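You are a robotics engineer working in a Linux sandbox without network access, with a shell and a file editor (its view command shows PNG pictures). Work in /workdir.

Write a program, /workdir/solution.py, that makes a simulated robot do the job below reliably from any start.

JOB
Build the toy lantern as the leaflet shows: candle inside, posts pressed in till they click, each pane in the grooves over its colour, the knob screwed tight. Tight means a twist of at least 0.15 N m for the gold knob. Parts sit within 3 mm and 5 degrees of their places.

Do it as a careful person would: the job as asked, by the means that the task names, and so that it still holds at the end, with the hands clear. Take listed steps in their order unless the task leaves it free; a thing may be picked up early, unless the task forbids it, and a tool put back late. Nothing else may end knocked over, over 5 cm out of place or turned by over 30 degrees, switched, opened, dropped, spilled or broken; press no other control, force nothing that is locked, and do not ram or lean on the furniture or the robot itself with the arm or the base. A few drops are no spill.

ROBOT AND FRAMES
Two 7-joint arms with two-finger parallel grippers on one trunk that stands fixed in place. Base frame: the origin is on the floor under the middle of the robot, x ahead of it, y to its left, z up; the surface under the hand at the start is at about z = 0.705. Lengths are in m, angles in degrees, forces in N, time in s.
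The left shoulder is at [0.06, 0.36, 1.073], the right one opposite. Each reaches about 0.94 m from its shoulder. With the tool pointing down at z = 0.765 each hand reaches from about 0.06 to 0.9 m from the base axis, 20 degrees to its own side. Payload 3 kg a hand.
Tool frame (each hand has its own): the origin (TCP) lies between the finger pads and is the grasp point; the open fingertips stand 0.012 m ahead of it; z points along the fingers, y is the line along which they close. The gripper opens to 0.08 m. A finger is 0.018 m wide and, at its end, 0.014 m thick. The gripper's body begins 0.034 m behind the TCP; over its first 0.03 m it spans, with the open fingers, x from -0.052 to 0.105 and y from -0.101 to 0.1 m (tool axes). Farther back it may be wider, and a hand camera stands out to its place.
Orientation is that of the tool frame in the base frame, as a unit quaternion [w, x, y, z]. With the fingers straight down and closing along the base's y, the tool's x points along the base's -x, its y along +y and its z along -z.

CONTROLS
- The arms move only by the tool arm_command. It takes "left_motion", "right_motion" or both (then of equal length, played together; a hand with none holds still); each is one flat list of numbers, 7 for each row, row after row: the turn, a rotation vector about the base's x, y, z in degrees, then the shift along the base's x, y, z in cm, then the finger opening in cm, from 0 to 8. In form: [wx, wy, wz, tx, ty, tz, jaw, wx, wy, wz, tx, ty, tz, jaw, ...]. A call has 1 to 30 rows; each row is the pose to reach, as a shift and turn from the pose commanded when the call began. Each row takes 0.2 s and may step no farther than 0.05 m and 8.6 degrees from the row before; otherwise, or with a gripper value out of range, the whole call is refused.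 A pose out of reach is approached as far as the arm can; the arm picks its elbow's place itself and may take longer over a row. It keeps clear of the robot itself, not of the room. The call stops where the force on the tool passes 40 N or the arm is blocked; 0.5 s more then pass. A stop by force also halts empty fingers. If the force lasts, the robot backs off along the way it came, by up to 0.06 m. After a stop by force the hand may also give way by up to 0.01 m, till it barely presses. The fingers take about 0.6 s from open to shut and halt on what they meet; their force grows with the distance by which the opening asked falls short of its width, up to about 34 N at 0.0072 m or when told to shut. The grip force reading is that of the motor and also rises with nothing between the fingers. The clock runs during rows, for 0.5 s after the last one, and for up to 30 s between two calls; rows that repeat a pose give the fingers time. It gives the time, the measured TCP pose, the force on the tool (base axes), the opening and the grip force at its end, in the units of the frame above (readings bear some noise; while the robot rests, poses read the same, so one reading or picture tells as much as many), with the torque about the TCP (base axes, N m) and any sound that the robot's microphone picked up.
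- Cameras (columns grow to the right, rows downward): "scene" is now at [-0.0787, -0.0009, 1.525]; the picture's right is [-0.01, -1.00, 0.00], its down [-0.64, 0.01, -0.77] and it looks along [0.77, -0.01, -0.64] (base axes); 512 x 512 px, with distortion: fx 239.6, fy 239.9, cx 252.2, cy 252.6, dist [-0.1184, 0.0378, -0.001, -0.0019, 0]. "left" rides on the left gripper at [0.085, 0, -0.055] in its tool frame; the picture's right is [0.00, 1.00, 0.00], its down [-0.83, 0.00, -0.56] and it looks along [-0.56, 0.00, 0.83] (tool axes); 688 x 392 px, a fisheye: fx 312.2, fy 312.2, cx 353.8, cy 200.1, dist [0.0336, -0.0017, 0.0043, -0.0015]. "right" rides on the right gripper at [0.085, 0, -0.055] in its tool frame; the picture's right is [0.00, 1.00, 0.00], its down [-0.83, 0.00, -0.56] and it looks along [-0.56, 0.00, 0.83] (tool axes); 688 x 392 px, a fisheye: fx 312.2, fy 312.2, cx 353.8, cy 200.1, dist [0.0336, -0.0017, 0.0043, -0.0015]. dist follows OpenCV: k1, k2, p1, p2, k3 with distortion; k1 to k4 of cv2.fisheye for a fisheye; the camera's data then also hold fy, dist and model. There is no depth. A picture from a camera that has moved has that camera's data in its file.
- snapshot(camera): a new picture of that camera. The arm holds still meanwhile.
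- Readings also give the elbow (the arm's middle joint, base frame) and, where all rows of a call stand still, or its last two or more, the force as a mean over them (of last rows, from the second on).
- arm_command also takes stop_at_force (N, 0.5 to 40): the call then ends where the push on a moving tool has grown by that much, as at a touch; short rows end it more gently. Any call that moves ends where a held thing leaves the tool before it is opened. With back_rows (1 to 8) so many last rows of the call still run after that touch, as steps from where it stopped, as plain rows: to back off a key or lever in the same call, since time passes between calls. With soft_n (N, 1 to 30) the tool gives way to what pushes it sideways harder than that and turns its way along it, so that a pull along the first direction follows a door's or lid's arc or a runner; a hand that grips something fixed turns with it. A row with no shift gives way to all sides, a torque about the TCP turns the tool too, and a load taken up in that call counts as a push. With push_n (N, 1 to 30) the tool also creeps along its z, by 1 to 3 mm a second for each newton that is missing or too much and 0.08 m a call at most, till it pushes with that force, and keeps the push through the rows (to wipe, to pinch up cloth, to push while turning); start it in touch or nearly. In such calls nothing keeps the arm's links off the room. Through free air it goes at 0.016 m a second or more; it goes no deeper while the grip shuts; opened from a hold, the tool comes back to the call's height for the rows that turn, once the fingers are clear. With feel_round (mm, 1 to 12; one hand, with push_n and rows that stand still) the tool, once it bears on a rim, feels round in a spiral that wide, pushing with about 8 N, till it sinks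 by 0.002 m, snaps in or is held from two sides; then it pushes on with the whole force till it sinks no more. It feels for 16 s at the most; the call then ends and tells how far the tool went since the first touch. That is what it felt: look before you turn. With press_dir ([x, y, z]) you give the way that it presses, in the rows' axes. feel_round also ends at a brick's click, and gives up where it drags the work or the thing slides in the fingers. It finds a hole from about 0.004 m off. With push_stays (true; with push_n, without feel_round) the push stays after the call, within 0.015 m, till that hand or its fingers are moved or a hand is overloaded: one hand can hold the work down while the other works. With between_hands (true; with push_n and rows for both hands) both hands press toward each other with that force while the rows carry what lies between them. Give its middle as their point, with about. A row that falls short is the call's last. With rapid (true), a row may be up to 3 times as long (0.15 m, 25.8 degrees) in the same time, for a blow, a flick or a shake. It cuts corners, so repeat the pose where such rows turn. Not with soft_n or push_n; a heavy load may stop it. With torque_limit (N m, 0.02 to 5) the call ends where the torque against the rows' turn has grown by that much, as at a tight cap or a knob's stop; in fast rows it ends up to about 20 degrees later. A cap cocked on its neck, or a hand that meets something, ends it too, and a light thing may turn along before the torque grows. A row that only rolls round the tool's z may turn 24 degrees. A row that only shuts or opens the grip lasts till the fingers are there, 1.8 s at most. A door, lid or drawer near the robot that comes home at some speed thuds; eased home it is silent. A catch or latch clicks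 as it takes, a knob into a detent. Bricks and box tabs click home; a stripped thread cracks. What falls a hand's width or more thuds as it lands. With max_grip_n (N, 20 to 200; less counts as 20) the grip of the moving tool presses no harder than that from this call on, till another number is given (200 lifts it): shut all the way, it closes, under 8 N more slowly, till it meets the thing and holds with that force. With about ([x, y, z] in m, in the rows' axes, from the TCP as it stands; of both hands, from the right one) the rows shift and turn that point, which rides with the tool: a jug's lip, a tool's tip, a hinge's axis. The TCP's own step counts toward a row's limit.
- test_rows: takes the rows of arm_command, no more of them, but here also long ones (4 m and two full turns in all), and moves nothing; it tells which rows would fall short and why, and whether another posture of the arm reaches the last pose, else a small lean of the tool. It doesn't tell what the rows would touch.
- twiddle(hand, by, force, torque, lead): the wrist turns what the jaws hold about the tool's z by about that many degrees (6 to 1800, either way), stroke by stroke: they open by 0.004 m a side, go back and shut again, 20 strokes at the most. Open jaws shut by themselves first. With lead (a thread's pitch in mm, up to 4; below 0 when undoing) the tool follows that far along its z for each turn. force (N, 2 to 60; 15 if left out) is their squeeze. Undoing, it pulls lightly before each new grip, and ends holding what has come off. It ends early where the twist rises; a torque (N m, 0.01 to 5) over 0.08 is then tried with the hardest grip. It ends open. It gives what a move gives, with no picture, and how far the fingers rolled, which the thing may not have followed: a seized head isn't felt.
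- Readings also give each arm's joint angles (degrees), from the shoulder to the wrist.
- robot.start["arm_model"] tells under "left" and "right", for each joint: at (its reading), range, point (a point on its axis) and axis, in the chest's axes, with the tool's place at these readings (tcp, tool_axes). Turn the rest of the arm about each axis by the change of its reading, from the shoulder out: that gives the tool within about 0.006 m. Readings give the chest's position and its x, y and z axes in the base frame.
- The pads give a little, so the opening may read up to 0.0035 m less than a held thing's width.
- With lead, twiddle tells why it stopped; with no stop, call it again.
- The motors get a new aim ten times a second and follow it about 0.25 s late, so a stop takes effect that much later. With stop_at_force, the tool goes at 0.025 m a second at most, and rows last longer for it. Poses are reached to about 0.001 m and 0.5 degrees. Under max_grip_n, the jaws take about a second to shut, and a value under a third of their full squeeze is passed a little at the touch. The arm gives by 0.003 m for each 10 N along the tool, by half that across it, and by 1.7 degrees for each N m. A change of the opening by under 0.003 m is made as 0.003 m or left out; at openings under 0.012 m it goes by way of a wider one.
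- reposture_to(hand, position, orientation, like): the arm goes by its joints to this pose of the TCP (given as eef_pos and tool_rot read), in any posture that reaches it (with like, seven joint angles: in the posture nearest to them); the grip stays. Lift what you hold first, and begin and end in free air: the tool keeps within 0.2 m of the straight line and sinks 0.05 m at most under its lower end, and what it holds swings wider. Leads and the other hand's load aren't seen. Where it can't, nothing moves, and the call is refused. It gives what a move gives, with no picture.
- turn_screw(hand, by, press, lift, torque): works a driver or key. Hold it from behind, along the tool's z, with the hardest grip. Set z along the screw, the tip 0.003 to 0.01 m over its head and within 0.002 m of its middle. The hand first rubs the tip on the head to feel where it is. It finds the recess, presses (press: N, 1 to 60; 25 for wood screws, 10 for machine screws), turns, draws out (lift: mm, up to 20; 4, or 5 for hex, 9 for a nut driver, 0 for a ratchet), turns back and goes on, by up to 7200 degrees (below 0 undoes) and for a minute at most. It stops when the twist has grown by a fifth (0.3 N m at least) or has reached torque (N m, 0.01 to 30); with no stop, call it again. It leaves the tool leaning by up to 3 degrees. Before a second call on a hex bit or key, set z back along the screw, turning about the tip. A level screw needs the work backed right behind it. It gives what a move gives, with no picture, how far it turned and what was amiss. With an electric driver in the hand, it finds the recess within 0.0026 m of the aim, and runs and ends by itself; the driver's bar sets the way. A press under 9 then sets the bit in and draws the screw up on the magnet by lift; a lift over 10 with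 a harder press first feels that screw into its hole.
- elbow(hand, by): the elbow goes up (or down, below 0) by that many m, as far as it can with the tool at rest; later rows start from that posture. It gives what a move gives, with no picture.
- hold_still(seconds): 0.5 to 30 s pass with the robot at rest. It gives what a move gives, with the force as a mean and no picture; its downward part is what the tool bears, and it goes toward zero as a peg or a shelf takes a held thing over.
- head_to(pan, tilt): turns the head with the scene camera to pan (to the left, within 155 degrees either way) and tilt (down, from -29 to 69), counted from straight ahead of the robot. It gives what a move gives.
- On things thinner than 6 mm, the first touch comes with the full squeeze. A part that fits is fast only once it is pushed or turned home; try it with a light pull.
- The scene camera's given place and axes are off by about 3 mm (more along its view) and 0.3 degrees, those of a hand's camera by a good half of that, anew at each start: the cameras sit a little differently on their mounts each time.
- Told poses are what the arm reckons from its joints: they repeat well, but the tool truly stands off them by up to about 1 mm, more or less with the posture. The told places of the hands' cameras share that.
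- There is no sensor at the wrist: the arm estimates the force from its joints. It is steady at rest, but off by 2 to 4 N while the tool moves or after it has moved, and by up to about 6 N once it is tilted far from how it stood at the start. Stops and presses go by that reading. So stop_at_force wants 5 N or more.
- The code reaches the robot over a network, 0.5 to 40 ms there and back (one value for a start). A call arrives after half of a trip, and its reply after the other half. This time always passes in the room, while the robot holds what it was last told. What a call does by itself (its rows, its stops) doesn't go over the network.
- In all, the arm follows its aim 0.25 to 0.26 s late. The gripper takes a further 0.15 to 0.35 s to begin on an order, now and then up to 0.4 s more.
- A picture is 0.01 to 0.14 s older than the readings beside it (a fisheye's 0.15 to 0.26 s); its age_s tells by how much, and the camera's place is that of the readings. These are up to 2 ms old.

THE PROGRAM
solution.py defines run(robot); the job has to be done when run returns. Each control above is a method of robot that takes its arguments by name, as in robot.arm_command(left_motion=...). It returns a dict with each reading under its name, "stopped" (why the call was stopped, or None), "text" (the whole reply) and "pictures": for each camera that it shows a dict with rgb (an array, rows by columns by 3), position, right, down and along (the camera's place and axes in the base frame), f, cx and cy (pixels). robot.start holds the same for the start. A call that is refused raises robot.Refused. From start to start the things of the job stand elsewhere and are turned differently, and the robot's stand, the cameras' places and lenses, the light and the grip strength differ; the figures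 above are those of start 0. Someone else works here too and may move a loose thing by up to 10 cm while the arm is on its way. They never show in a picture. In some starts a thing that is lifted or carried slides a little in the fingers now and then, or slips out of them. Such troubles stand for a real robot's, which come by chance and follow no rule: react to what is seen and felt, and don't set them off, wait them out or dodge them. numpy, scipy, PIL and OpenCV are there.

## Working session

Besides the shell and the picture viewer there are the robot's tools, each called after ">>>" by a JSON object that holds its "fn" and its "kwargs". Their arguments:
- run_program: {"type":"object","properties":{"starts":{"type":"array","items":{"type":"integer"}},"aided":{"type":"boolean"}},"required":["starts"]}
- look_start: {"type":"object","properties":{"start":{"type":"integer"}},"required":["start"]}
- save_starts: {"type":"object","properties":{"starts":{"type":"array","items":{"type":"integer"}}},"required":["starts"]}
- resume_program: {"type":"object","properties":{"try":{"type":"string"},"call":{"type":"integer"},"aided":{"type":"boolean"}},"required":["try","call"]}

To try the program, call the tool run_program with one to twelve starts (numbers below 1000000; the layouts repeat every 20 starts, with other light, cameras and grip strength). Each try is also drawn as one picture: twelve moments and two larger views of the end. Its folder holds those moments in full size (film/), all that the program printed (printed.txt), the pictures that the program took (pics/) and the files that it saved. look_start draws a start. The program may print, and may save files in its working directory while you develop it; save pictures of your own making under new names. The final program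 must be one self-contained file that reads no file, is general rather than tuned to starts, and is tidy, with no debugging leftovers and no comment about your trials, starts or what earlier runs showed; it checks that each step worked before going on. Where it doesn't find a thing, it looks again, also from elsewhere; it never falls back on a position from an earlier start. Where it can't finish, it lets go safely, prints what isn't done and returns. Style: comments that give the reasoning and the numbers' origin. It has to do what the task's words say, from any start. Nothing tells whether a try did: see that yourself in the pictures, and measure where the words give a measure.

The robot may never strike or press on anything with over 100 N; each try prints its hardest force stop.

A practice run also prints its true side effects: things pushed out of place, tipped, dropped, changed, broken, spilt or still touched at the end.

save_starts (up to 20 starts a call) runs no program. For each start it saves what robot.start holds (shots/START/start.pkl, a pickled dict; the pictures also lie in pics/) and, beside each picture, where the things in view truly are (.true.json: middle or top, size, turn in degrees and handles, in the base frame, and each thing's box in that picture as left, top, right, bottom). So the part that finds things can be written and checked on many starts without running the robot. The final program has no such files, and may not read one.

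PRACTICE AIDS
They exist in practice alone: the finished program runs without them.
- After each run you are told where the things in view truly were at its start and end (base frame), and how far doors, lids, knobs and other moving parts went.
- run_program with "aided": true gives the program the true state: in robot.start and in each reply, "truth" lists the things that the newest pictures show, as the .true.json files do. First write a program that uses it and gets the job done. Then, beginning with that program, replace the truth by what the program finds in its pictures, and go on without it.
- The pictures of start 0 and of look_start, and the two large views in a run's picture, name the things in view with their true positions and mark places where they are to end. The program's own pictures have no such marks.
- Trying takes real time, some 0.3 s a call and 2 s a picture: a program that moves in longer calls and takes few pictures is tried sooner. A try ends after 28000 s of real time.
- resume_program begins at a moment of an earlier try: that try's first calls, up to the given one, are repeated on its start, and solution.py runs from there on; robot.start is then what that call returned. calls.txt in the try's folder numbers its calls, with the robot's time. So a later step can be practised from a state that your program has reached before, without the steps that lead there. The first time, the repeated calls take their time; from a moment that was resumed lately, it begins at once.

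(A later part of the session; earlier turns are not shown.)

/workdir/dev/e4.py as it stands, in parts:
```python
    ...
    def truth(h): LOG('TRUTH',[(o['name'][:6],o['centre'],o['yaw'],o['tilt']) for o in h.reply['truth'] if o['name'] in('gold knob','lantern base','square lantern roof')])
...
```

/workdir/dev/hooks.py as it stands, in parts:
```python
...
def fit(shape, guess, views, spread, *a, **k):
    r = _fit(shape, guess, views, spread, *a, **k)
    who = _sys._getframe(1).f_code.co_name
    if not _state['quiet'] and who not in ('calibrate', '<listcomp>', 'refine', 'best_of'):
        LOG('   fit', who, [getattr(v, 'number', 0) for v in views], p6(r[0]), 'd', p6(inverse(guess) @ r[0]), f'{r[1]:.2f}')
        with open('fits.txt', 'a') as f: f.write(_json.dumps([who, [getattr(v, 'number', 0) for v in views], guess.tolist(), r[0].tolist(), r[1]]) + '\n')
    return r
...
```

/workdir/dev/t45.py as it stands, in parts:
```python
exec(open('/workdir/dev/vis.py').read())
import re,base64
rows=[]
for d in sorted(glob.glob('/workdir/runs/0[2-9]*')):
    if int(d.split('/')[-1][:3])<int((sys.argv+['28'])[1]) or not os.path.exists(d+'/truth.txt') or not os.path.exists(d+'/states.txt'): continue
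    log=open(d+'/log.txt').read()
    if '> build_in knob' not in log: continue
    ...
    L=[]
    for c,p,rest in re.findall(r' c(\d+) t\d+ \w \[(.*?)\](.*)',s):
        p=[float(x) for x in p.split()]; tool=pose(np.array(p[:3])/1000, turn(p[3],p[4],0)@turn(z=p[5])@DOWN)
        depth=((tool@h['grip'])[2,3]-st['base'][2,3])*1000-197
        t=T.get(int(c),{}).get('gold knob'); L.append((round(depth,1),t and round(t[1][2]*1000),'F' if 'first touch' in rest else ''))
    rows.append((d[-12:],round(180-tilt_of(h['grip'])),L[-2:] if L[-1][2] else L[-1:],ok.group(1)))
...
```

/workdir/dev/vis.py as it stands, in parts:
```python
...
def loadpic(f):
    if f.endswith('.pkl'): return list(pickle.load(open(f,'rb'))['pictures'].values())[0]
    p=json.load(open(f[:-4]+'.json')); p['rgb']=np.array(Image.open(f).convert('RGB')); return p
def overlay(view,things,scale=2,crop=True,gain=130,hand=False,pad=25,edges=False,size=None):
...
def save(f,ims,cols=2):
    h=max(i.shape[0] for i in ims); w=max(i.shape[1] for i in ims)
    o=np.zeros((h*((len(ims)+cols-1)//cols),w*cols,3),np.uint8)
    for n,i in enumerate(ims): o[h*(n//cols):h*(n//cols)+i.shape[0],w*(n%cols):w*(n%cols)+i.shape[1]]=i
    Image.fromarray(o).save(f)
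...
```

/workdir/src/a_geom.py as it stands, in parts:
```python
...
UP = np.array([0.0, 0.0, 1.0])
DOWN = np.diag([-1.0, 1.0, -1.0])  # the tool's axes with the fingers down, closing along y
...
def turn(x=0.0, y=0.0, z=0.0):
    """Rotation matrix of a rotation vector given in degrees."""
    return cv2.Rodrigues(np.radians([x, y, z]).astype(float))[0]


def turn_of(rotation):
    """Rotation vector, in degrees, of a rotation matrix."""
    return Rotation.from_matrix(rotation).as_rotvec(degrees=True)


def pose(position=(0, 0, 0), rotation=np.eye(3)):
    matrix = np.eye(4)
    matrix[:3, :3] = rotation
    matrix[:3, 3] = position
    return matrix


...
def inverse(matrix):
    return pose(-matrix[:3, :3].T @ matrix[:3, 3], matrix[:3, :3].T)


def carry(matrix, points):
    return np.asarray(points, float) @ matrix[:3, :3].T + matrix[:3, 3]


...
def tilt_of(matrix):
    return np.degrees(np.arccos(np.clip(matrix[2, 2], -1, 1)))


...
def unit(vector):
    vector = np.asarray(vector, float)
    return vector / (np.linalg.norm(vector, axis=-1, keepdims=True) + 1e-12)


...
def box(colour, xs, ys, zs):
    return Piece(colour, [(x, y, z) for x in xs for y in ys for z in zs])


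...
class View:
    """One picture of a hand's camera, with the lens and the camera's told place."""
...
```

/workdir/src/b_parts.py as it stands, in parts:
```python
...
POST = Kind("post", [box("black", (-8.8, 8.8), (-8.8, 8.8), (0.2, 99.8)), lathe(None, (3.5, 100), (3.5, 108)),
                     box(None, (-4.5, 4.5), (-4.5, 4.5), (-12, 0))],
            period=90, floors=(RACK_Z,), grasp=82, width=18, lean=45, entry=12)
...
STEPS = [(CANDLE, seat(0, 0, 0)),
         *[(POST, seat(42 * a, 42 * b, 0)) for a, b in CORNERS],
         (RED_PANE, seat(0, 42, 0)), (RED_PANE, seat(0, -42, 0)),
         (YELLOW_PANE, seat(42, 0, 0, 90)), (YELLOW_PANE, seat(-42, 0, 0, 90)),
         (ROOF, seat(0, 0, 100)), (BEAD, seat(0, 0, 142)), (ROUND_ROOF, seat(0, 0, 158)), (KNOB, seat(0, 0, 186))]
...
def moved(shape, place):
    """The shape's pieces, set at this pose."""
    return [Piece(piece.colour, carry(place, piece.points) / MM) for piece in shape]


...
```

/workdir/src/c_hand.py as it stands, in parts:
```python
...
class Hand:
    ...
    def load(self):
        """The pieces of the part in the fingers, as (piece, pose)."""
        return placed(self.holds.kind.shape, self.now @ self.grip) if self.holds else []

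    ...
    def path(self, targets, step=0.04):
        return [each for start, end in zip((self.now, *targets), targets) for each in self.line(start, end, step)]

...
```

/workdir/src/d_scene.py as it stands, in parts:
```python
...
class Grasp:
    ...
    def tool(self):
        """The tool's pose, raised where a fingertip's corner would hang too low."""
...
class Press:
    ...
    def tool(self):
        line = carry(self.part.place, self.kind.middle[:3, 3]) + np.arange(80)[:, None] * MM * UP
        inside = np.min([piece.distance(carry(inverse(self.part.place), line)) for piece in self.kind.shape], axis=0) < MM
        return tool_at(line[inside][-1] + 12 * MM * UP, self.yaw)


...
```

```bash
cd /workdir && cat > dev/t46.py <<'E'
# post entries: estimated tip error (tool x, y) at the touch vs outcome
exec(open('/workdir/dev/vis.py').read())
import re,base64
rows=[]
for d in sorted(glob.glob('/workdir/runs/0[2-9]*')):
    if int(d.split('/')[-1][:3])<int((sys.argv+['28'])[1]) or not os.path.exists(d+'/states.txt'): continue
    log=open(d+'/log.txt').read()
    S=[l.split() for l in open(d+'/states.txt') if l.split()[1]=='enter']
    parts=re.findall(r'> enter (\w+) \n(.*?)< enter (\w+)(.*?)(?=> let_go|> aim|> put_back|\Z)',log,re.S)
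    if len(parts)!=len(S): print('skip',d[-12:],len(parts),len(S)); continue
    for (side,body,ok,after),s in zip(parts,S):
        st=pickle.loads(base64.b64decode(s[2])); h=st['hands'][side=='right']
        if not h['holds'] or h['holds'][0]!='post': continue
        L=[]
        for c,p,rest in re.findall(r' c(\d+) t\d+ \w \[(.*?)\](.*)',body):
            p=[float(x) for x in p.split()]; tool=pose(np.array(p[:3])/1000, turn(p[3],p[4],0)@turn(z=p[5])@DOWN)
            tip=carry(tool@h['grip'],[0,0,-0.012]); loc=carry(inverse(st['base']),tip)
            e=(loc-np.array([np.sign(loc[0])*.042,np.sign(loc[1])*.042,0]))*1000
            ew=st['base'][:3,:3]@e; y=unit(tool[:3,1]*[1,1,0]); x=np.cross(y,-UP)
            L.append((round(ew@x,1),round(ew@y,1),round(e[2],1),'F' if 'first touch' in rest else '', 'snap' in rest))
        feel=L[-1][3]=='F'
        at=L[-2] if feel else L[-1]
        F=[float(x) for x in re.findall(r'F \S+ \S+ (\S+) Tz',after.split('< press_home')[0])]
        rows.append((d[-12:],round(180-tilt_of(h['grip'])),L[-3 if feel else -2][:2] if len(L)>1+feel else None,at[:3],feel,L[-1][:3],ok,max(F+[0]),L[-1][4],'press_home True' in after))
pickle.dump(rows,open('/tmp/postrows.pkl','wb'))
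n=len(rows); print(n,'direct',sum(not r[4] for r in rows),'feel ok',sum(r[4] and r[6]=='True' and r[9] for r in rows),'fail',sum(not(r[6]=='True' and r[9]) for r in rows))
for r in rows:
    if not(r[6]=='True' and r[9]): print(*[str(x).replace('np.float64','') for x in r])
print('max push',sorted(round(r[7]) for r in rows)[-25:])
E
python3 dev/t46.py 28 2>&1 | tail -40
```

```text
302 direct 158 feel ok 140 fail 4
044_start521 30 ((0.5), (1.0)) ((-0.6), (-1.0), (-1.7)) True ((0.9), (-1.1), (-2.4)) False 1.3 False False
044_start521 30 ((0.7), (0.3)) ((0.3), (0.1), (-1.9)) True ((0.7), (-0.0), (-2.6)) False 0.8 False False
046_start533 0 ((0.9), (-0.8)) ((0.9), (-0.9), (-0.3)) True ((0.5), (-2.8), (-1.4)) False 2.8 False False
046_start533 1 ((-1.0), (0.3)) ((-0.3), (0.3), (-2.6)) True ((-1.0), (-1.2), (-3.2)) True 28.8 False False
max push [13, 13, 13, 13, 13, 13, 13, 13, 13, 13, 13, 13, 13, 13, 13, 13, 13, 13, 13, 13, 13, 14, 14, 20, 29]
```

```bash
cd /workdir && python3 - <<'E'
import pickle,numpy as np
R=pickle.load(open('/tmp/postrows.pkl','rb'))
D=np.array([r[3] for r in R if not r[4]],float); F=np.array([r[3] for r in R if r[4] and r[9]],float); G=np.array([r[5] for r in R if r[4] and r[9]],float)
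for n,A in (('direct',D),('feel touch',F),('feel end',G)):
    print(n,len(A),'mean',A.mean(0).round(2),'sd',A.std(0).round(2),'min',A.min(0),'max',A.max(0))
print('direct z hist',np.histogram(D[:,2],np.arange(-15,1,1))[0])
print('feel touch z hist',np.histogram(F[:,2],np.arange(-6,4,1))[0])
print('feel end z hist',np.histogram(G[:,2],np.arange(-15,1,1))[0])
print('direct snap at enter',sum(r[8] for r in R if not r[4]),'feel snap',sum(r[8] for r in R if r[4]))
for lean in (0,15,30,45):
    S=[r for r in R if abs(r[1]-lean)<7]; print(lean,len(S),sum(r[4] for r in S))
E
python3 dev/brief.py 044_start521 | cut -c1-200; grep -n -B8 -A8 "enter False" runs/044_start521/log.txt | cut -c1-220 | head -60
```

```text
direct 158 mean [ -0.16  -0.1  -10.64] sd [0.35 0.37 0.79] min [ -1.2  -1.  -12.1] max [ 0.8  0.7 -3.3]
feel touch 140 mean [-0.16 -0.05 -1.21] sd [0.41 0.39 0.6 ] min [-1.  -1.2 -3. ] max [0.9 0.8 0.3]
feel end 140 mean [ -0.18   0.1  -11.66] sd [1.07 0.73 0.61] min [ -4.1  -1.7 -13.6] max [ 2.1  2.9 -9.5]
direct z hist [ 0  0  1 42 94 20  0  0  0  0  0  1  0  0  0]
feel touch z hist [ 0  0  0 12 67 57  4  0  0]
feel end z hist [ 0  1 33 89 15  2  0  0  0  0  0  0  0  0  0]
direct snap at enter 1 feel snap 133
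0 268 127
15 26 11
30 8 6
45 0 0
== 044_start521
candle       1.00 0.38 1.00 0.99 | [0,-1,-2]0 | sight False, 0.7, SURVEY
post         0.95 0.97 | [2,-1,34]0 | -0.4, FEEL
post         0.96 0.97 | [10,0,34]0 | -0.0
post         0.90 0.86 0.82 0.61 0.68 0.82 | [14,-1,35]6 [12,0,35]5 [11,0,30]34 [11,0,30]0 | enter False, holds_fast False, enter False, holds_fast False, sight False, find_parts False post[70, -0.2, 
post         0.89 0.93 | [1,0,33]10 [1,-1,33]0 | -0.4, SURVEY
red pane     0.96 0.98 | [1,0,30]2 [0,-1,30]0 [-2,-1,30]0 | -0.1
red pane     0.98 0.97 | [1,1,30]2 [0,-1,30]1 | -0.5
yellow pane  0.99 0.97 | [1,0,30]2 [0,-1,30]0 | -0.3
yellow pane  0.99 0.97 | [1,0,30]2 [1,-1,30]0 | -0.3
square roof  0.93 0.93 | [-1,-1,20]0 | -0.1
bead         0.93 0.92 | [0,-1,8]0 | 0.2
round roof   1.00 1.00 | [0,0,18]0 | -0.0
knob         0.97 0.81 | [0,-1,2]0 [0,1,3]0 [-1,-1,3]0 [-1,1,2]0 [-1,1,4]0 [0,-1,5]0 [0,1,4]0 [1,-1,4]0 [0,1,4]0 [1,-1,5]0 [-1,0,5]0 [1 | 0.5
213-   fit see_grip [43] [752.1 -106.5 857.0 0.0 0.2 -22.3] d [0.9 0.1 -0.6 -0.1 0.2 0.3] 0.87
214-   fit see_grip [43] [752.4 -106.5 856.6 -0.1 0.2 -22.4] d [1.3 0.1 -1.1 -0.1 0.1 0.2] 0.88
215-   fit see_lantern [43] [699.2 -130.0 728.9 0.0 0.0 -22.6] d [-0.5 0.1 -0.1 0.0 0.0 -0.3] 0.87
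216-> enter left 
217-    c173 t255 l [750.8 -106.2 829.7 -11.2 -27.3 -23.3] F -1.1 1.6 -1.5 Tz 0.08 w 18.0   T[13, -1, 36] tilt 6 G 34.0 E 116 J 44 61 -14 72 8 20 10
218-    c174 t256 l [749.9 -104.8 830.3 -11.5 -27.7 -23.8] F -1.8 0.4 -2.1 Tz 0.13 w 18.0   T[13, -1, 35] tilt 6 G 33.7 E 116 J 44 60 -13 73 8 19 10
219-    c175 t257 l [750.3 -106.3 825.9 -11.9 -27.6 -23.6] F -1.4 0.5 -1.3 Tz 0.09 w 18.0 row 5 (left hand): TOUCH  T[14, -1, 35] tilt 6 G 33.7 E 116 J 44 61 -13 72 9 19 10
220-    c176 t274 l [749.0 -104.6 825.1 -12.7 -27.5 -23.9] F -1.6 -1.7 6.7 Tz 0.01 w 17.9  ['the left tool went since the first touch: [-0.0015, 0.0013, -0.0009]'] T[12, 0, 35] tilt 5 G 33.5 E 116 J 43 60 -11 73 8 18 9
221:< enter False 
222-> holds_fast left 
223-    c177 t275 l [749.4 -102.6 825.0 -12.4 -27.6 -23.5] F -0.2 -2.0 1.3 Tz -0.06 w 17.9   T[13, -1, 34] tilt 5 G 34.1 E 116 J 43 60 -12 74 8 17 9
224-    c178 t277 l [749.0 -103.9 829.7 -12.3 -27.6 -24.2] F 0.5 1.0 -1.2 Tz -0.06 w 17.9   T[13, 0, 35] tilt 5 G 33.9 E 116 J 43 60 -12 74 8 18 9
225-   fit holds_fast [44] [699.3 -130.0 729.1 0.3 0.3 -22.6] d [0.1 0.1 -2.8 0.2 0.3 -0.0] 0.88
226-< holds_fast False 
227-> aim left 
228-    c181 t279 l [667.5 -71.5 971.4 -11.4 -27.3 -23.4] F -0.5 1.5 -1.7 Tz 0.05 w 17.9   T[13, 0, 35] tilt 6 G 34.2 E 130 J 51 31 -17 102 2 19 14
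229-   fit see_grip [45] [669.0 -71.2 971.9 0.0 0.1 -23.2] d [1.3 0.2 0.4 0.0 0.1 -0.0] 0.98
--
233-   fit see_grip [46] [749.2 -105.7 858.0 0.1 0.3 -23.1] d [0.2 0.0 0.2 -0.0 0.3 -0.0] 0.98
234-   fit see_grip [46] [749.2 -105.6 858.1 0.1 0.3 -23.1] d [0.2 0.0 0.2 -0.0 0.3 -0.0] 0.98
235-   fit see_lantern [46] [699.7 -129.8 728.7 0.0 0.1 -22.5] d [-0.2 0.4 -0.3 0.0 0.1 -0.2] 0.86
236-> enter left 
237-    c186 t284 l [750.1 -105.6 829.3 -11.6 -27.7 -23.2] F -1.3 -1.4 -1.5 Tz 0.29 w 17.9   T[12, -1, 35] tilt 5 G 33.8 E 116 J 43 60 -12 73 5 19 12
238-    c187 t285 l [749.1 -104.3 829.3 -11.6 -27.7 -23.2] F -0.8 -1.3 -1.8 Tz 0.26 w 17.9   T[13, 0, 35] tilt 5 G 33.7 E 116 J 43 60 -12 73 5 18 12
239-    c188 t287 l [749.4 -104.7 824.8 -11.6 -27.7 -23.2] F -1.3 -0.2 0.0 Tz 0.14 w 17.9 row 5 (left hand): TOUCH  T[12, -1, 34] tilt 5 G 33.7 E 116 J 43 60 -12 73 5 18 12
240-    c189 t304 l [748.0 -103.9 824.1 -12.4 -28.1 -24.1] F -1.7 -2.5 5.5 Tz 0.06 w 17.9  ['the left tool went since the first touch: [-0.0016, 0.001, -0.0009]'] T[12, 0, 34] tilt 5 G 34.3 E 116 J 42 60 -10 74 4 17 12
241:< enter False 
242-> holds_fast left 
243-    c190 t305 l [748.4 -102.6 823.9 -12.0 -27.9 -23.2] F -1.1 -1.3 0.8 Tz 0.03 w 17.9   T[11, 0, 34] tilt 5 G 33.8 E 116 J 42 60 -11 74 4 17 12
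244-    c191 t306 l [747.8 -102.2 828.1 -11.7 -28.0 -24.3] F -1.4 0.9 -2.8 Tz -0.06 w 17.9   T[12, -1, 34] tilt 5 G 33.7 E 116 J 42 60 -11 74 4 17 12
245-   fit holds_fast [47] [699.6 -129.6 729.0 0.3 0.3 -22.3] d [-0.2 0.1 -2.6 0.1 0.3 0.2] 0.86
246-< holds_fast False 
247-> put_back left
248-    c194 t311 l [704.8 235.2 862.7 -30.1 2.1 -94.3] F -0.1 1.2 -2.6 Tz 0.09 w 17.9   T[12, 0, 35] tilt 5 G 34.1 E 128 J -19 38 28 103 20 44 -106
249-    c195 t313 l [705.3 235.6 820.9 -30.1 1.9 -94.6] F 0.3 1.8 -1.7 Tz 0.08 w 17.9 row 11 (left hand): TOUCH  T[11, 0, 34] tilt 5 G 33.9 E 125 J -19 43 27 102 19 40 -107
```

```bash
cd /workdir && cat dev/t42.py dev/vis.py; sed -n 1,110p dev/hooks.py | cut -c1-240; head -c 600 runs/046_start533/fits.txt
```

```text
# dataset of knob views with truth
exec(open('/workdir/dev/vis.py').read())
import re,base64
out=[]
for d in sorted(glob.glob('/workdir/runs/0[2-9]*')):
    if int(d.split('/')[-1][:3])<28 or not os.path.exists(d+'/truth.txt') or not os.path.exists(d+'/states.txt'): continue
    log=open(d+'/log.txt').read()
    if '> begin' not in log or '> build_in knob' not in log: continue
    s=log[log.index('> build_in knob'):]
    if '> enter' not in s: continue
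    s=s[:s.index('> enter')]
    if s.count('> lift')!=1: continue
    T={}
    for l in open(d+'/truth.txt'):
        c,t=json.loads(l); T[c]={o[0]:o for o in t}
    a,b=s.split('> lift')
    a=a[a.rindex('> sight'):]
    pick=[int(x) for x in re.findall(r'refine knob \[([\d, ]+)\]',a)[-1].split(',')]
    tr=[T[int(c)]['gold knob'] for c in re.findall(r' c(\d+) ',a[:a.index('> grip')]) if 'gold knob' in T.get(int(c),{})]
    if not tr or tr[-1][3]>5: continue
    hand=sorted({int(x) for x in re.findall(r'fit see_grip \[(\d+)\]',b)})[-2:]
    S=[l.split() for l in open(d+'/states.txt')]
    i=max(k for k,x in enumerate(S) if x[1]=='build_in'); st=pickle.loads(base64.b64decode(next(x for x in S[i:] if x[1]=='aim')[2]))
    hi=0 if st['hands'][0]['holds'] else 1
    loc=[]
    for c,h,p in re.findall(r' c(\d+) t\d+ (\w) \[(.*?)\]',b[b.index('> aim'):]):
        p=[float(x) for x in p.split()]
        if h=='lr'[hi] and 'gold knob' in T.get(int(c),{}):
            loc.append(carry(inverse(pose(np.array(p[:3])/1000, turn(p[3],p[4],0)@turn(z=p[5])@DOWN)),T[int(c)]['gold knob'][1]))
    fs=[f for f in sorted(glob.glob(d+'/pics/*.png'),key=lambda f:int(os.path.basename(f).split('_')[0])) if not os.path.basename(f).startswith('000')]
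    VV={json.loads(l)[0]:(f,*json.loads(l)[2:4]) for l,f in zip(open(d+'/views.txt'),fs)}
    out.append(dict(run=d[-12:],pick=[VV[n] for n in pick],hand=[VV[n] for n in hand],true=np.array(tr[-1][1]),loc=np.mean(loc[-2:],0),grip=st['hands'][hi]['grip'],place=st['hands'][hi]['holds'][1]))
pickle.dump(out,open('/tmp/knobset.pkl','wb')); print(len(out))
ims=[]
for e in out[::9][:6]+[o for o in out if o['run'] in('044_start520','039_start517')]:
    p=pose(e['true']-[0,0,.011])
    for f,w,m in e['pick']: ims.append(overlay(View(loadpic(f),w,np.array(m)),[(KNOB.shape,p)],size=200,pad=14,gain=150))
    f,w,m=e['hand'][0]; v=View(loadpic(f),w,np.array(m)); g=pose(e['loc'],e['grip'][:3,:3])@pose([0,0,-.011])
    ims.append(overlay(v,[(KNOB.shape,v.tool@g)],size=200,pad=14,gain=150))
save('/tmp/a.png',ims,6)
import sys,glob,pickle,json,os
import numpy as np, cv2
from PIL import Image
G={}
src=''.join(open(f).read() for f in sorted(glob.glob('/workdir/src/*.py')))
exec(compile(src,'src_all','exec'),globals())
def loadpic(f):
    if f.endswith('.pkl'): return list(pickle.load(open(f,'rb'))['pictures'].values())[0]
    p=json.load(open(f[:-4]+'.json')); p['rgb']=np.array(Image.open(f).convert('RGB')); return p
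def overlay(view,things,scale=2,crop=True,gain=130,hand=False,pad=25,edges=False,size=None):
    im=np.clip(view.rgb**0.8*gain,0,255).astype(np.uint8)
    P=[]
    for shape,place in things+([([p for p,_ in view.hand[1:]],view.tool)] if hand else []):
        for pc in shape:
            pts,px,n=outline(view,pc,place,2.0)
            hid=view.hidden(carry(place,pts),[(o,place) for o in shape if o is not pc],pc.colour) if pc.colour!='hand' else np.zeros(len(px),bool)
            P.append((px,hid))
    allp=np.concatenate([p for p,h in P])
    x0,y0,x1,y1=0,0,im.shape[1],im.shape[0]
    if crop:
        x0,y0=np.maximum(allp.min(0)-pad,0).astype(int); x1,y1=np.minimum(allp.max(0)+pad,[x1,y1]).astype(int)
    if size: scale=size/max(x1-x0,y1-y0)
    im=cv2.resize(im[y0:y1,x0:x1],None,fx=scale,fy=scale,interpolation=cv2.INTER_CUBIC)
    for px,hid in P:
        for p,h in zip(px,hid):
            q=((p-[x0,y0]+.5)*scale-.5)
            if abs(q).max()<5000: cv2.circle(im,(int(q[0]*16),int(q[1]*16)),14 if not h else 6,(0,255,255) if not h else (0,0,255),-1,cv2.LINE_AA,4)
    return im[::-1,::-1]
def save(f,ims,cols=2):
    h=max(i.shape[0] for i in ims); w=max(i.shape[1] for i in ims)
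    o=np.zeros((h*((len(ims)+cols-1)//cols),w*cols,3),np.uint8)
    for n,i in enumerate(ims): o[h*(n//cols):h*(n//cols)+i.shape[0],w*(n%cols):w*(n%cols)+i.shape[1]]=i
    Image.fromarray(o).save(f)
def p6(T): return np.round(np.r_[T[:3,3]*1000,turn_of(T[:3,:3]@turn(z=-yaw_of(T)))[:2],yaw_of(T)],2)
np.set_printoptions(suppress=True,linewidth=200)
def runviews(run,nums=None):
    d=glob.glob(f'/workdir/runs/{run}*')[0] if not os.path.isdir(run) else run
    fs=[f for f in sorted(glob.glob(d+'/pics/*.png'),key=lambda f:int(os.path.basename(f).split('_')[0])) if not os.path.basename(f).startswith('000')]
    out={}
    for l,f in zip(open(d+'/views.txt'),fs):
        n,h,w,m=json.loads(l)[:4]
        if nums is None or n in nums: out[n]=View(loadpic(f),w,np.array(m))
    return out


# ======== dev hooks
import time as _time, json as _json, sys as _sys
_log = open('log.txt', 'w')
_state = {'pic': 0, 'calls': -2, 'quiet': 0}
def LOG(*a):
    _log.write(' '.join(str(x) for x in a) + '\n'); _log.flush()
np.set_printoptions(suppress=True, linewidth=200)
def p6(T):
    R = T[:3, :3] if T[2, 2] > -0.5 else T[:3, :3] @ DOWN
    if abs(T[2, 1]) > .8: R = T[:3, :3] @ turn(x=-90)
    return '[' + ' '.join(f'{x:.1f}' for x in np.r_[T[:3, 3]*1000, turn_of(R @ turn(z=-yaw_of(R)))[:2], yaw_of(R)]) + ']'
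_take_in = Hand.take_in
_known = ('t:', 'left_', 'right_', 'left joints', 'right joints', 'chest', 'head pan', 'stop')
_last = {}
_TN = {'candle': 'toy candle', 'post': 'lantern post', 'red pane': 'red picture pane', 'yellow pane': 'yellow picture pane', 'square roof': 'square lantern roof', 'bead': 'green lantern bead', 'round roof': 'round lantern roof', 'knob': 'go
def _take(self, reply):
    try:
        return _take_in(self, reply)
    finally:
        if reply is not _last.get(self.name):
            _last[self.name] = reply
            _state['calls'] += 1
            extra = [l for l in reply['text'].split('\n') if l and not l.startswith(_known)]
            tr = ''
            if self.holds and 'truth' in reply:
                c = [o for o in reply['truth'] if o['name'] == _TN[self.holds.kind.name]]
                if c:
                    o = min(c, key=lambda o: np.linalg.norm(np.array(o['centre']) - self.now[:3, 3]))
                    tr = f"T{np.round(carry(inverse(self.now), o['centre'])*1000).astype(int).tolist()} tilt {o['tilt']}"
            LOG(f"    c{_state['calls']} t{reply['t']:.0f}", self.name[0], p6(self.now), 'F', *reply[self.name+'_ft_force'], 'Tz', reply[self.name+'_torque'][2], 'w', round(self.width*1000, 1), (reply['stopped'] or '').split('; the comm')[0
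            if 'truth' in reply:
                with open('truth.txt', 'a') as f: f.write(_json.dumps([_state['calls'], [(o['name'], o.get('centre'), o.get('yaw'), o.get('tilt')) for o in reply['truth']]]) + '\n')
Hand.take_in = _take
_reaches = Hand.reaches
def _rc(self, *t):
    test = self.robot.test_rows; box_ = []
    class R:
        Refused = self.robot.Refused
        def test_rows(_, **k): box_.append(test(**k)); return box_[0]
    robot, self.robot = self.robot, R()
    try: r = _reaches(self, *t)
    finally: self.robot = robot
    _state['calls'] += TESTS_COUNT
    if not r: LOG('   NOREACH', self.name, p6(t[-1]), box_[0]['text'][:230])
    return r
TESTS_COUNT = 1
Hand.reaches = _rc
_rp = Hand.reposture
def _rp2(self, t): LOG('   REPOSTURE', self.name); return _rp(self, t)
Hand.reposture = _rp2
_look = Hand.look
def _lk(self):
    v = _look(self); _state['pic'] += 1; _state['calls'] += 1; v.number = _state['pic']
    with open('views.txt', 'a') as f: f.write(_json.dumps([v.number, self.name, self.width, list(self.mount), _state['calls']]) + '\n')
    return v
Hand.look = _lk
_fit = fit
def fit(shape, guess, views, spread, *a, **k):
    r = _fit(shape, guess, views, spread, *a, **k)
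    who = _sys._getframe(1).f_code.co_name
    if not _state['quiet'] and who not in ('calibrate', '<listcomp>', 'refine', 'best_of'):
        LOG('   fit', who, [getattr(v, 'number', 0) for v in views], p6(r[0]), 'd', p6(inverse(guess) @ r[0]), f'{r[1]:.2f}')
        with open('fits.txt', 'a') as f: f.write(_json.dumps([who, [getattr(v, 'number', 0) for v in views], guess.tolist(), r[0].tolist(), r[1]]) + '\n')
    return r
_refine = refine
def refine(kind, guess, views, *a, **k):
    r = _refine(kind, guess, views, *a, **k)
    if not _state['quiet']: LOG('   refine', kind.name, [v.number for v in views], p6(r[0]), 'd', p6(inverse(guess) @ r[0]), f'{r[1]:.2f}')
    return r
import pickle as _pickle, base64 as _b64
_KINDS = {k.name: k for k in (CANDLE, POST, RED_PANE, YELLOW_PANE, ROOF, BEAD, ROUND_ROOF, KNOB)}
def _dump(job, name):
    s = job.scene
    d = dict(base=s.base, built=[i for i, st in enumerate(STEPS) if not any(st[1] is t[1] for t in s.todo)], loose=[(p.kind.name, p.place) for p in s.loose], trays={k: v[0][1] for k, v in s.trays.items()}, leaflet=[p for _, p in s.leaflet],
             hands=[dict(mount=h.mount, jaw=h.jaw, holds=h.holds and (h.holds.kind.name, h.holds.part.place), grip=h.grip) for h in job.hands])
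    with open('states.txt', 'a') as f: f.write(f"{_state['calls']} {name} {_b64.b64encode(_pickle.dumps(d)).decode()}\n")
def _restore(job, text):
    d = _pickle.loads(_b64.b64decode(text)); s = job.scene
    s.first_views = [job.hands[0].look()]
    s.base = d['base']
    for i in (range(d['built']) if isinstance(d['built'], int) else d['built']): s.add(*STEPS[i])
    s.loose = [Part(_KINDS[n], p) for n, p in d['loose']]
    s.remember(s.first_views)
    s.trays = {k: placed((PANE_TRAY, POST_TRAY)[k], v) for k, v in d['trays'].items()}
    s.leaflet = [(LEAFLET[0], p) for p in d.get('leaflet', [])]
    for h, e in zip(job.hands, d['hands']):
        h.mount, h.jaw, h.holds, h.grip = e['mount'], e['jaw'], e['holds'] and Grasp(Part(_KINDS[e['holds'][0]], e['holds'][1]), 0, 0, _KINDS[e['holds'][0]].grasp), e['grip']
def _wrap(cls, name, quiet=False, after=None):
    f = getattr(cls, name)
    def g(self, *a, **k):
        LOG('>', name, *[getattr(x, 'name', None) or getattr(getattr(x, 'kind', None), 'name', '') for x in a])
        _state['quiet'] += quiet
        if name in ('build_in', 'aim', 'enter', 'screw'): _dump(self, name)
        try: r = f(self, *a, **k)
        finally: _state['quiet'] -= quiet
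        if isinstance(r, (bool, np.bool_, float, str)) or after or name == 'inspect': LOG('<', name, round(r*1000, 1) if isinstance(r, float) else r if isinstance(r, (bool, np.bool_, str)) else '', after(self) if after else '')
        return r
    setattr(cls, name, g)
_wrap(Scene, 'find_lantern', True, lambda s: p6(s.base) if s.base is not None else '')
_wrap(Scene, 'find_leaflet', True, lambda s: p6(s.leaflet[0][1]) if s.leaflet else 'NONE')
_wrap(Scene, 'find_parts', True, lambda s: ' '.join(p.kind.name + p6(p.place) + ('' if p.upright() else 'FALLEN') for p in s.loose) + f' trays {len(s.trays)}')
for _n in [n for n, v in vars(Job).items() if callable(v) and not n.startswith('_') and not isinstance(v, staticmethod) and n not in ('cruise', 'travel', 'fly', 'park', 'see_lantern', 'see_grip', 'tighten', 'pictures', 'choose_grasp', 'choo
    _wrap(Job, _n)
_calibrate = calibrate
def calibrate(hand, *a):
    r = _calibrate(hand, *a); LOG('   calibrated', hand.name, p6(r[0]), round(r[1], 2), np.round(hand.mount * [1e3, 1e3, 1e3, 1, 1, 1], 2)); return r
["sight", [15], [[1.0, 0.0, 0.0, 0.47186544767001704], [0.0, 1.0, 0.0, 0.1855066724500685], [0.0, 0.0, 1.0, 0.7095676609711924], [0.0, 0.0, 0.0, 1.0]], [[1.0, 0.0, 0.0, 0.47195083113885605], [0.0, 1.0, 0.0, 0.18542717824897356], [0.0, 0.0, 1.0, 0.7091829811796967], [0.0, 0.0, 0.0, 1.0]], 0.958904109589041]
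["sight", [16], [[1.0, 0.0, 0.0, 0.47336941288684653], [0.0, 1.0, 0.0, 0.18419130539637754], [0.0, 0.0, 1.0, 0.7056034691502117], [0.0, 0.0, 0.0, 1.0]], [[1.0, 0.0, 0.0, 0.4733429253670376], [0.0, 1.0, 0.0, 0.18413939935751594], [0.0, 0.0, 1.0, 0.7057518675963523], [0.0, 0.0, 0.0, 1.0]], 0.9
```

```bash
cd /workdir && cat > dev/t47.py <<'E'
# dataset of in-hand post views with truth
exec(open('/workdir/dev/vis.py').read())
import re,base64
out=[]
for d in sorted(glob.glob('/workdir/runs/0[2-9]*')):
    if int(d.split('/')[-1][:3])<28 or not os.path.exists(d+'/truth.txt') or not os.path.exists(d+'/states.txt'): continue
    log=open(d+'/log.txt').read()
    if '> begin' not in log: continue
    S=[l.split() for l in open(d+'/states.txt') if l.split()[1]=='aim']
    parts=re.split(r'> aim ',log)[1:]
    if len(parts)!=len(S): continue
    fs=[f for f in sorted(glob.glob(d+'/pics/*.png'),key=lambda f:int(os.path.basename(f).split('_')[0])) if not os.path.basename(f).startswith('000')]
    VV={json.loads(l)[0]:(f,*json.loads(l)[2:4]) for l,f in zip(open(d+'/views.txt'),fs)}
    T={}
    for l in open(d+'/truth.txt'):
        c,t=json.loads(l); T[c]=t
    for body,s in zip(parts,S):
        st=pickle.loads(base64.b64decode(s[2])); h=st['hands'][body.startswith('right')]
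        if not h['holds'] or h['holds'][0]!='post': continue
        body=re.split(r'> (?:enter|put_back|find_lantern)',body)[0]
        views=[]; last=None
        for l in body.split('\n'):
            m=re.match(r' +c(\d+) t\d+ (\w) \[(.*?)\].* T\[(.*?)\] tilt (\d+)',l)
            if m: last=m
            m=re.match(r' +fit see_grip \[(\d+)\]',l)
            if m and last and (not views or views[-1][0]!=int(m[1])):
                p=[float(x) for x in last[3].split()]
                o=min((o for o in T[int(last[1])] if o[0]=='lantern post'),key=lambda o:np.linalg.norm(np.array(o[1])*1000-p[:3]))
                views.append((int(m[1]),VV[int(m[1])],np.array(o[1]),o[3]))
        if views: out.append(dict(run=d[-12:],side=body[:5].strip(),grip=h['grip'],place=h['holds'][1],views=views,base=st['base'],built=st['built']))
pickle.dump(out,open('/tmp/postset.pkl','wb')); print(len(out))
for e in out:
    if max(v[3] for v in e['views'])>1: print(e['run'],round(180-tilt_of(e['grip'])),round(tilt_of(e['place'])),[(v[0],v[3]) for v in e['views']])
ims=[]
for e in [e for e in out if e['run'] in('044_start521','046_start533') and e['views'][0][3]>1]:
    for n,(f,w,m),c,t in e['views']:
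        v=View(loadpic(f),w,np.array(m)); ims.append(overlay(v,[(POST.shape,v.tool@e['grip'])],size=420,pad=30,gain=170))
save('/tmp/a.png',ims,6)
E
python3 dev/t47.py
```

```text
302
029_start338 0 0 [(22, 2), (23, 2)]
044_start521 30 0 [(42, 6), (43, 6)]
044_start521 30 0 [(45, 6), (46, 5)]
046_start533 0 0 [(35, 3), (36, 2)]
```

View /tmp/a.png

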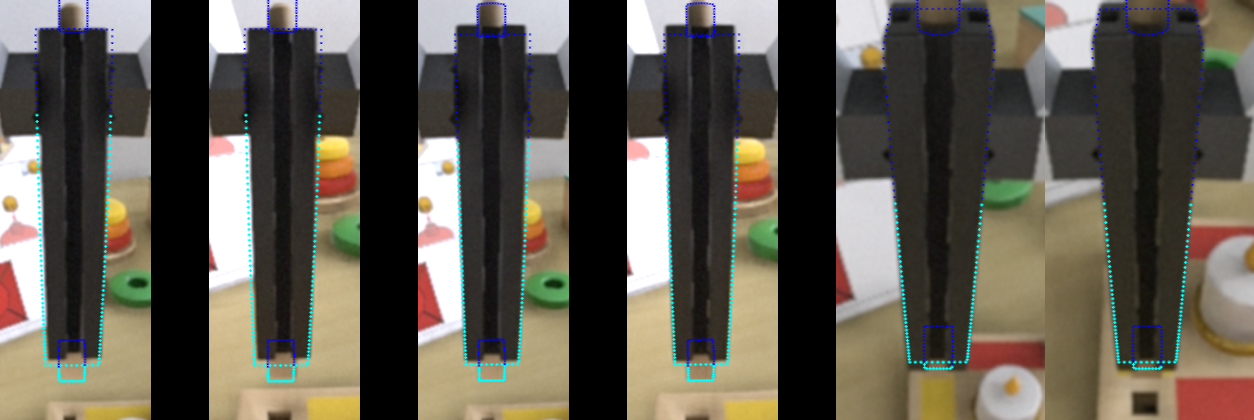

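```bash
cd /workdir && cat > /tmp/t.py <<'E'
exec(open('/workdir/dev/vis.py').read())
S=pickle.load(open('/tmp/postset.pkl','rb'))
ims=[]
for e in [next(e for e in S if e['run']==r and round(180-tilt_of(e['grip']))==l) for r,l in (('044_start521',30),('046_start533',0))]:
    n,(f,w,m),c,t=e['views'][0]
    v=View(loadpic(f),w,np.array(m)); ims.append(overlay(v,[(POST.shape,v.tool@e['grip'])],scale=1,crop=False,gain=170,hand=True))
    im=overlay(v,[([v.hand[0][0]],v.tool)],scale=1,crop=False,gain=170); ims.append(im)
save('/tmp/a.png',ims,2)
E
python3 /tmp/t.py
```

```text
(no output)
```

View /tmp/a.png

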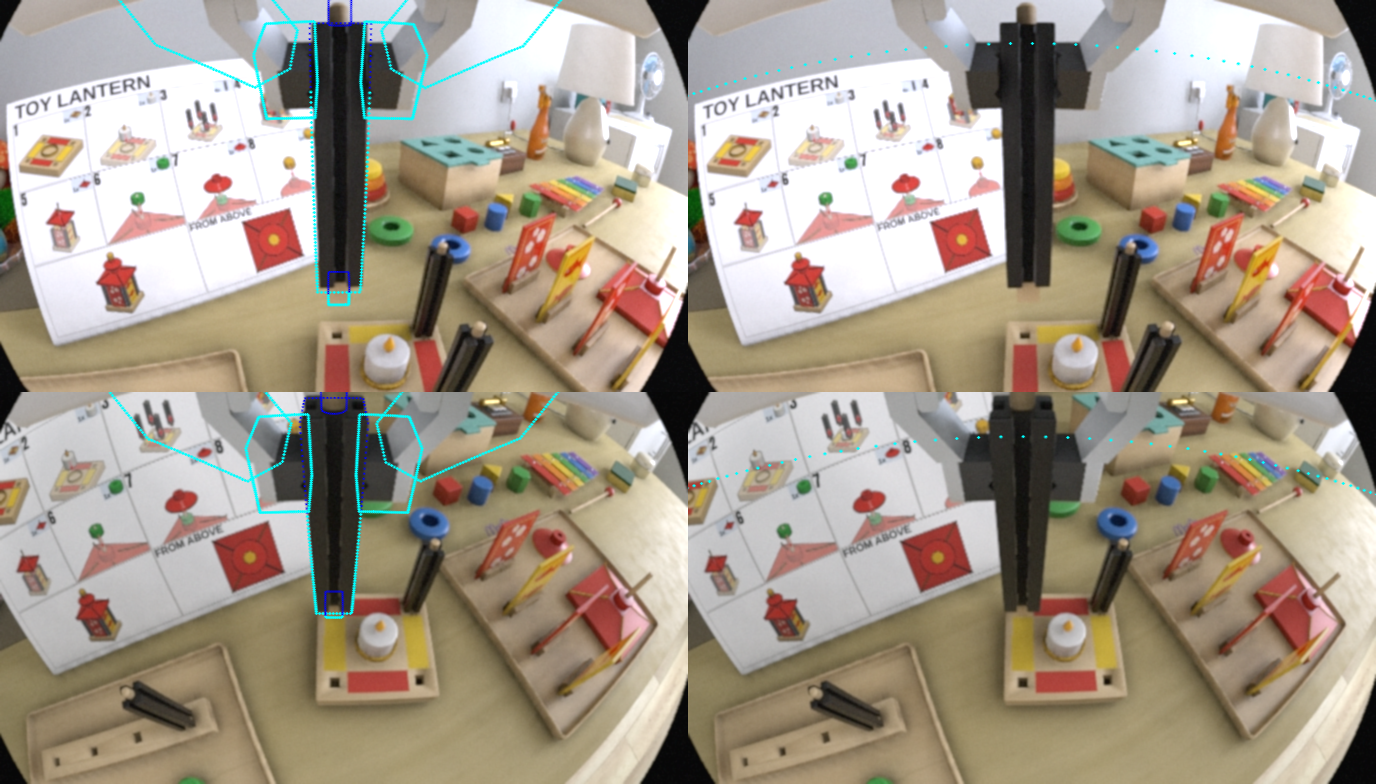

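```bash
cd /workdir
cut -d' ' -f1,2 runs/046_start533/states.txt | tail -6 | tr '\n' ';'; cut -d' ' -f1,2 runs/044_start521/states.txt | sed -n 10,18p | tr '\n' ';'; grep -n "" runs/046_start533/calls.txt | sed -n '139,143p' | cut -c1-150; tail -8 dev/hooks.py | cut -c1-400
```

```text
112 enter;120 build_in;131 aim;137 enter;144 aim;150 enter;153 build_in;166 aim;172 enter;179 aim;185 enter;242 aim;248 enter;256 build_in;293 aim;139:139 192.9 s arm_command
140:140 194.2 s arm_command
141:141 211.3 s arm_command
142:142 212.1 s arm_command
143:143 213.6 s arm_command
_wrap(Scene, 'find_lantern', True, lambda s: p6(s.base) if s.base is not None else '')
_wrap(Scene, 'find_leaflet', True, lambda s: p6(s.leaflet[0][1]) if s.leaflet else 'NONE')
_wrap(Scene, 'find_parts', True, lambda s: ' '.join(p.kind.name + p6(p.place) + ('' if p.upright() else 'FALLEN') for p in s.loose) + f' trays {len(s.trays)}')
for _n in [n for n, v in vars(Job).items() if callable(v) and not n.startswith('_') and not isinstance(v, staticmethod) and n not in ('cruise', 'travel', 'fly', 'park', 'see_lantern', 'see_grip', 'tighten', 'pictures', 'choose_grasp', 'choose_seat', 'put_in', 'look_again', 'start_thread')]:
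    _wrap(Job, _n)
_calibrate = calibrate
def calibrate(hand, *a):
    r = _calibrate(hand, *a); LOG('   calibrated', hand.name, p6(r[0]), round(r[1], 2), np.round(hand.mount * [1e3, 1e3, 1e3, 1, 1, 1], 2)); return r
```

```bash
cd /workdir && cat > dev/t48.py <<'E'
exec(open('/workdir/dev/vis.py').read())
from multiprocessing import Pool
S=pickle.load(open('/tmp/postset.pkl','rb'))
def see(view,grip,swing,others):
    cl=view.tool[:3,1]; frame=pose(view.tool[:3,3],turn(z=np.degrees(np.arctan2(-cl[0],cl[1]))))
    shape=moved(POST.shape,inverse(frame)@view.tool@grip)
    spread=np.array([1.2,.4,1,.3,.5,1.])
    found,share=fit(shape,frame,[view],spread,(6,3,2),others)
    spread+=[3,0,5,0,5,0] if swing else [0,0,5,0,0,0]
    slid,s2=fit(shape,frame,[view],spread,(24,12,6,3,2),others)
    if s2>share+.04: found=slid
    return inverse(view.tool)@found@inverse(frame)@view.tool@grip,share,s2
def one(e):
    out=[]
    for bx,swing in ((45,0),(32,0),(32,1)):
        g=e['grip']; log=[]
        for n,(f,w,m),c,t in e['views'][-2:]:
            v=View(loadpic(f),w,np.array(m)); v.hand[0]=(box("hand",(-52,bx),(-101,101),(-64,-34)),v.tool)
            others=[(pc,e['base']@STEPS[i][1]) for i in e['built'] for pc in STEPS[i][0].shape]
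            g,a,b=see(v,g,swing,others); log+=[a,b]
        P=v.tool@g; err=v.tool[:3,:3].T@(carry(P,[0,0,.048])-c)*1000
        tip=carry(g,[0,0,-.012])*1000
        out.append([*err,tilt_of(P),t,*log[:2],*log[-2:],*tip])
    return out
if __name__=='__main__':
    R=np.array(Pool(8).map(one,S)); lean=np.array([round(180-tilt_of(e['grip'])) for e in S]); pickle.dump(R,open('/tmp/r48.pkl','wb'))
    for k in range(3):
        for name,m in (('lean0',lean<7),('lean',lean>=7)):
            m=m&(R[:,k,4]<2); A=R[m,k]; print(k,name,m.sum(),'err',A[:,:3].mean(0).round(2),A[:,:3].std(0).round(2),'tilt',np.percentile(A[:,3],[50,95,100]).round(1),'slid taken',((A[:,6]>A[:,5]+.04)|(A[:,8]>A[:,7]+.04)).sum(),'tipdiff',np.percentile(np.linalg.norm(A[:,9:]-R[m,0,9:],axis=1),[50,95,100]).round(1))
    for e,r in zip(S,R):
        if r[0,4]>=2 or r[2,3]>2: print(e['run'],round(180-tilt_of(e['grip']))); print(r[:,:9].round(2))
E
nproc; time python3 dev/t48.py
```

```text
2
0 lean0 266 err [-0.22  0.05  0.02] [0.71 0.72 0.57] tilt [0.2 0.4 0.5] slid taken 5 tipdiff [0. 0. 0.]
0 lean 32 err [ 0.03  0.   -0.11] [0.58 0.6  0.69] tilt [0.2 0.4 0.4] slid taken 0 tipdiff [0. 0. 0.]
1 lean0 266 err [-0.32  0.05  0.37] [0.7  0.72 0.53] tilt [0.2 0.4 0.7] slid taken 5 tipdiff [0.4 0.8 1. ]
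1 lean 32 err [ 0.02 -0.01  0.09] [0.59 0.6  0.48] tilt [0.2 0.5 0.6] slid taken 0 tipdiff [0.5 1.2 1.3]
2 lean0 266 err [-0.32  0.05  0.37] [0.7  0.72 0.53] tilt [0.2 0.5 0.7] slid taken 5 tipdiff [0.4 0.8 1. ]
2 lean 32 err [ 0.02 -0.01  0.09] [0.59 0.6  0.48] tilt [0.2 0.5 0.6] slid taken 0 tipdiff [0.5 1.2 1.3]
029_start338 0
[[1.39 0.89 1.34 0.49 2.   0.95 0.96 0.95 0.94]
 [1.4  0.9  1.17 0.53 2.   0.87 0.86 0.85 0.85]
 [1.4  0.9  1.17 0.53 2.   0.87 0.87 0.85 0.86]]
044_start521 30
[[ 1.74  0.42  0.25  0.36  6.    0.77  0.79  0.87  0.88]
 [ 2.13  0.36 -1.33  0.33  6.    0.71  0.7   0.78  0.78]
 [-0.54  0.54  0.08  5.37  6.    0.71  0.92  0.95  0.95]]
044_start521 30
[[ 2.13  0.8   1.45  0.12  5.    0.98  0.98  0.98  0.98]
 [ 2.35  0.8  -0.45  0.49  5.    0.85  0.84  0.86  0.86]
 [ 0.33  0.84  0.44  4.8   5.    0.85  0.95  0.94  0.94]]
046_start533 0
[[0.67 0.21 2.45 0.27 2.   0.97 0.97 0.96 0.95]
 [0.68 0.23 2.39 0.28 2.   0.81 0.81 0.81 0.8 ]
 [0.68 0.23 2.39 0.28 2.   0.81 0.85 0.81 0.83]]
real	1m18.962s
user	2m29.815s
sys	0m3.903s
```

```bash
cd /workdir && cat > dev/t49.py <<'E'
exec(open('/workdir/dev/vis.py').read())
from multiprocessing import Pool
S=pickle.load(open('/tmp/postset.pkl','rb'))
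def one(e):
    out=[]
    for n,(f,w,m),c,t in e['views'][-2:]:
        v=View(loadpic(f),w,np.array(m)); v.hand[0]=(box("hand",(-52,32),(-101,101),(-64,-34)),v.tool)
        others=[(pc,e['base']@STEPS[i][1]) for i in e['built'] for pc in STEPS[i][0].shape]
        cl=v.tool[:3,1]; frame=pose(v.tool[:3,3],turn(z=np.degrees(np.arctan2(-cl[0],cl[1]))))
        shape=moved(POST.shape,inverse(frame)@v.tool@e['grip'])
        a,s1=fit(shape,frame,[v],[1.2,.4,1,.3,.5,1],(6,3,2),others)
        b,s2=fit(shape,frame,[v],[4.2,.4,6,.3,5.5,1],(24,12,6,3,2),others)
        d=inverse(frame)@b; out.append([*(d[:3,3]*1000),turn_of(d[:3,:3])[1],s1,s2,t])
    return out if len(out)==2 else out*2
if __name__=='__main__':
    R=np.array(Pool(2).map(one,S)); lean=np.array([round(180-tilt_of(e['grip'])) for e in S])
    for name,m in (('lean0',lean<7),('lean',lean>=7)):
        A=R[m].reshape(-1,7); A=A[A[:,6]<2]
        print(name,len(A),'swing mean sd',A[:,3].mean().round(2),A[:,3].std().round(2),np.percentile(A[:,3],[0,1,50,99,100]).round(1),'gain',np.percentile(A[:,5]-A[:,4],[50,90,99]).round(2),'x',A[:,0].mean().round(2),A[:,0].std().round(2))
    for e,r in zip(S,R):
        if r[:,6].max()>=2: print(e['run'],r.round(2).tolist())
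    ims=[]
    for e in S[::50]:
        f,w,m=e['views'][0][1]; v=View(loadpic(f),w,np.array(m)); ims.append(overlay(v,[([box("hand",(-52,32),(-101,101),(-64,-34))],v.tool)],scale=1,crop=False,gain=170)[:110])
    save('/tmp/a.png',ims,2)
E
python3 dev/t49.py
```

```text
lean0 532 swing mean sd -0.54 0.39 [-4.3 -1.4 -0.5  0.3  0.6] gain [-0.    0.01  0.21] x -0.25 0.6
lean 64 swing mean sd -0.42 0.51 [-1.4 -1.4 -0.4  0.5  0.5] gain [-0.01  0.    0.01] x -0.31 0.81
029_start338 [[2.11, 0.35, -0.15, 1.01, 0.87, 0.87, 2.0], [2.43, 0.36, -0.2, 1.29, 0.83, 0.86, 2.0]]
044_start521 [[8.99, -0.0, 0.4, 5.0, 0.71, 0.92, 6.0], [8.97, 0.01, 0.35, 5.02, 0.75, 0.95, 6.0]]
044_start521 [[5.74, 0.23, 2.52, 4.95, 0.85, 0.95, 6.0], [5.63, 0.23, 2.56, 4.92, 0.84, 0.94, 5.0]]
046_start533 [[-0.27, -0.01, 0.71, 2.36, 0.81, 0.85, 3.0], [-0.97, 0.0, 0.58, 1.78, 0.79, 0.69, 2.0]]
```

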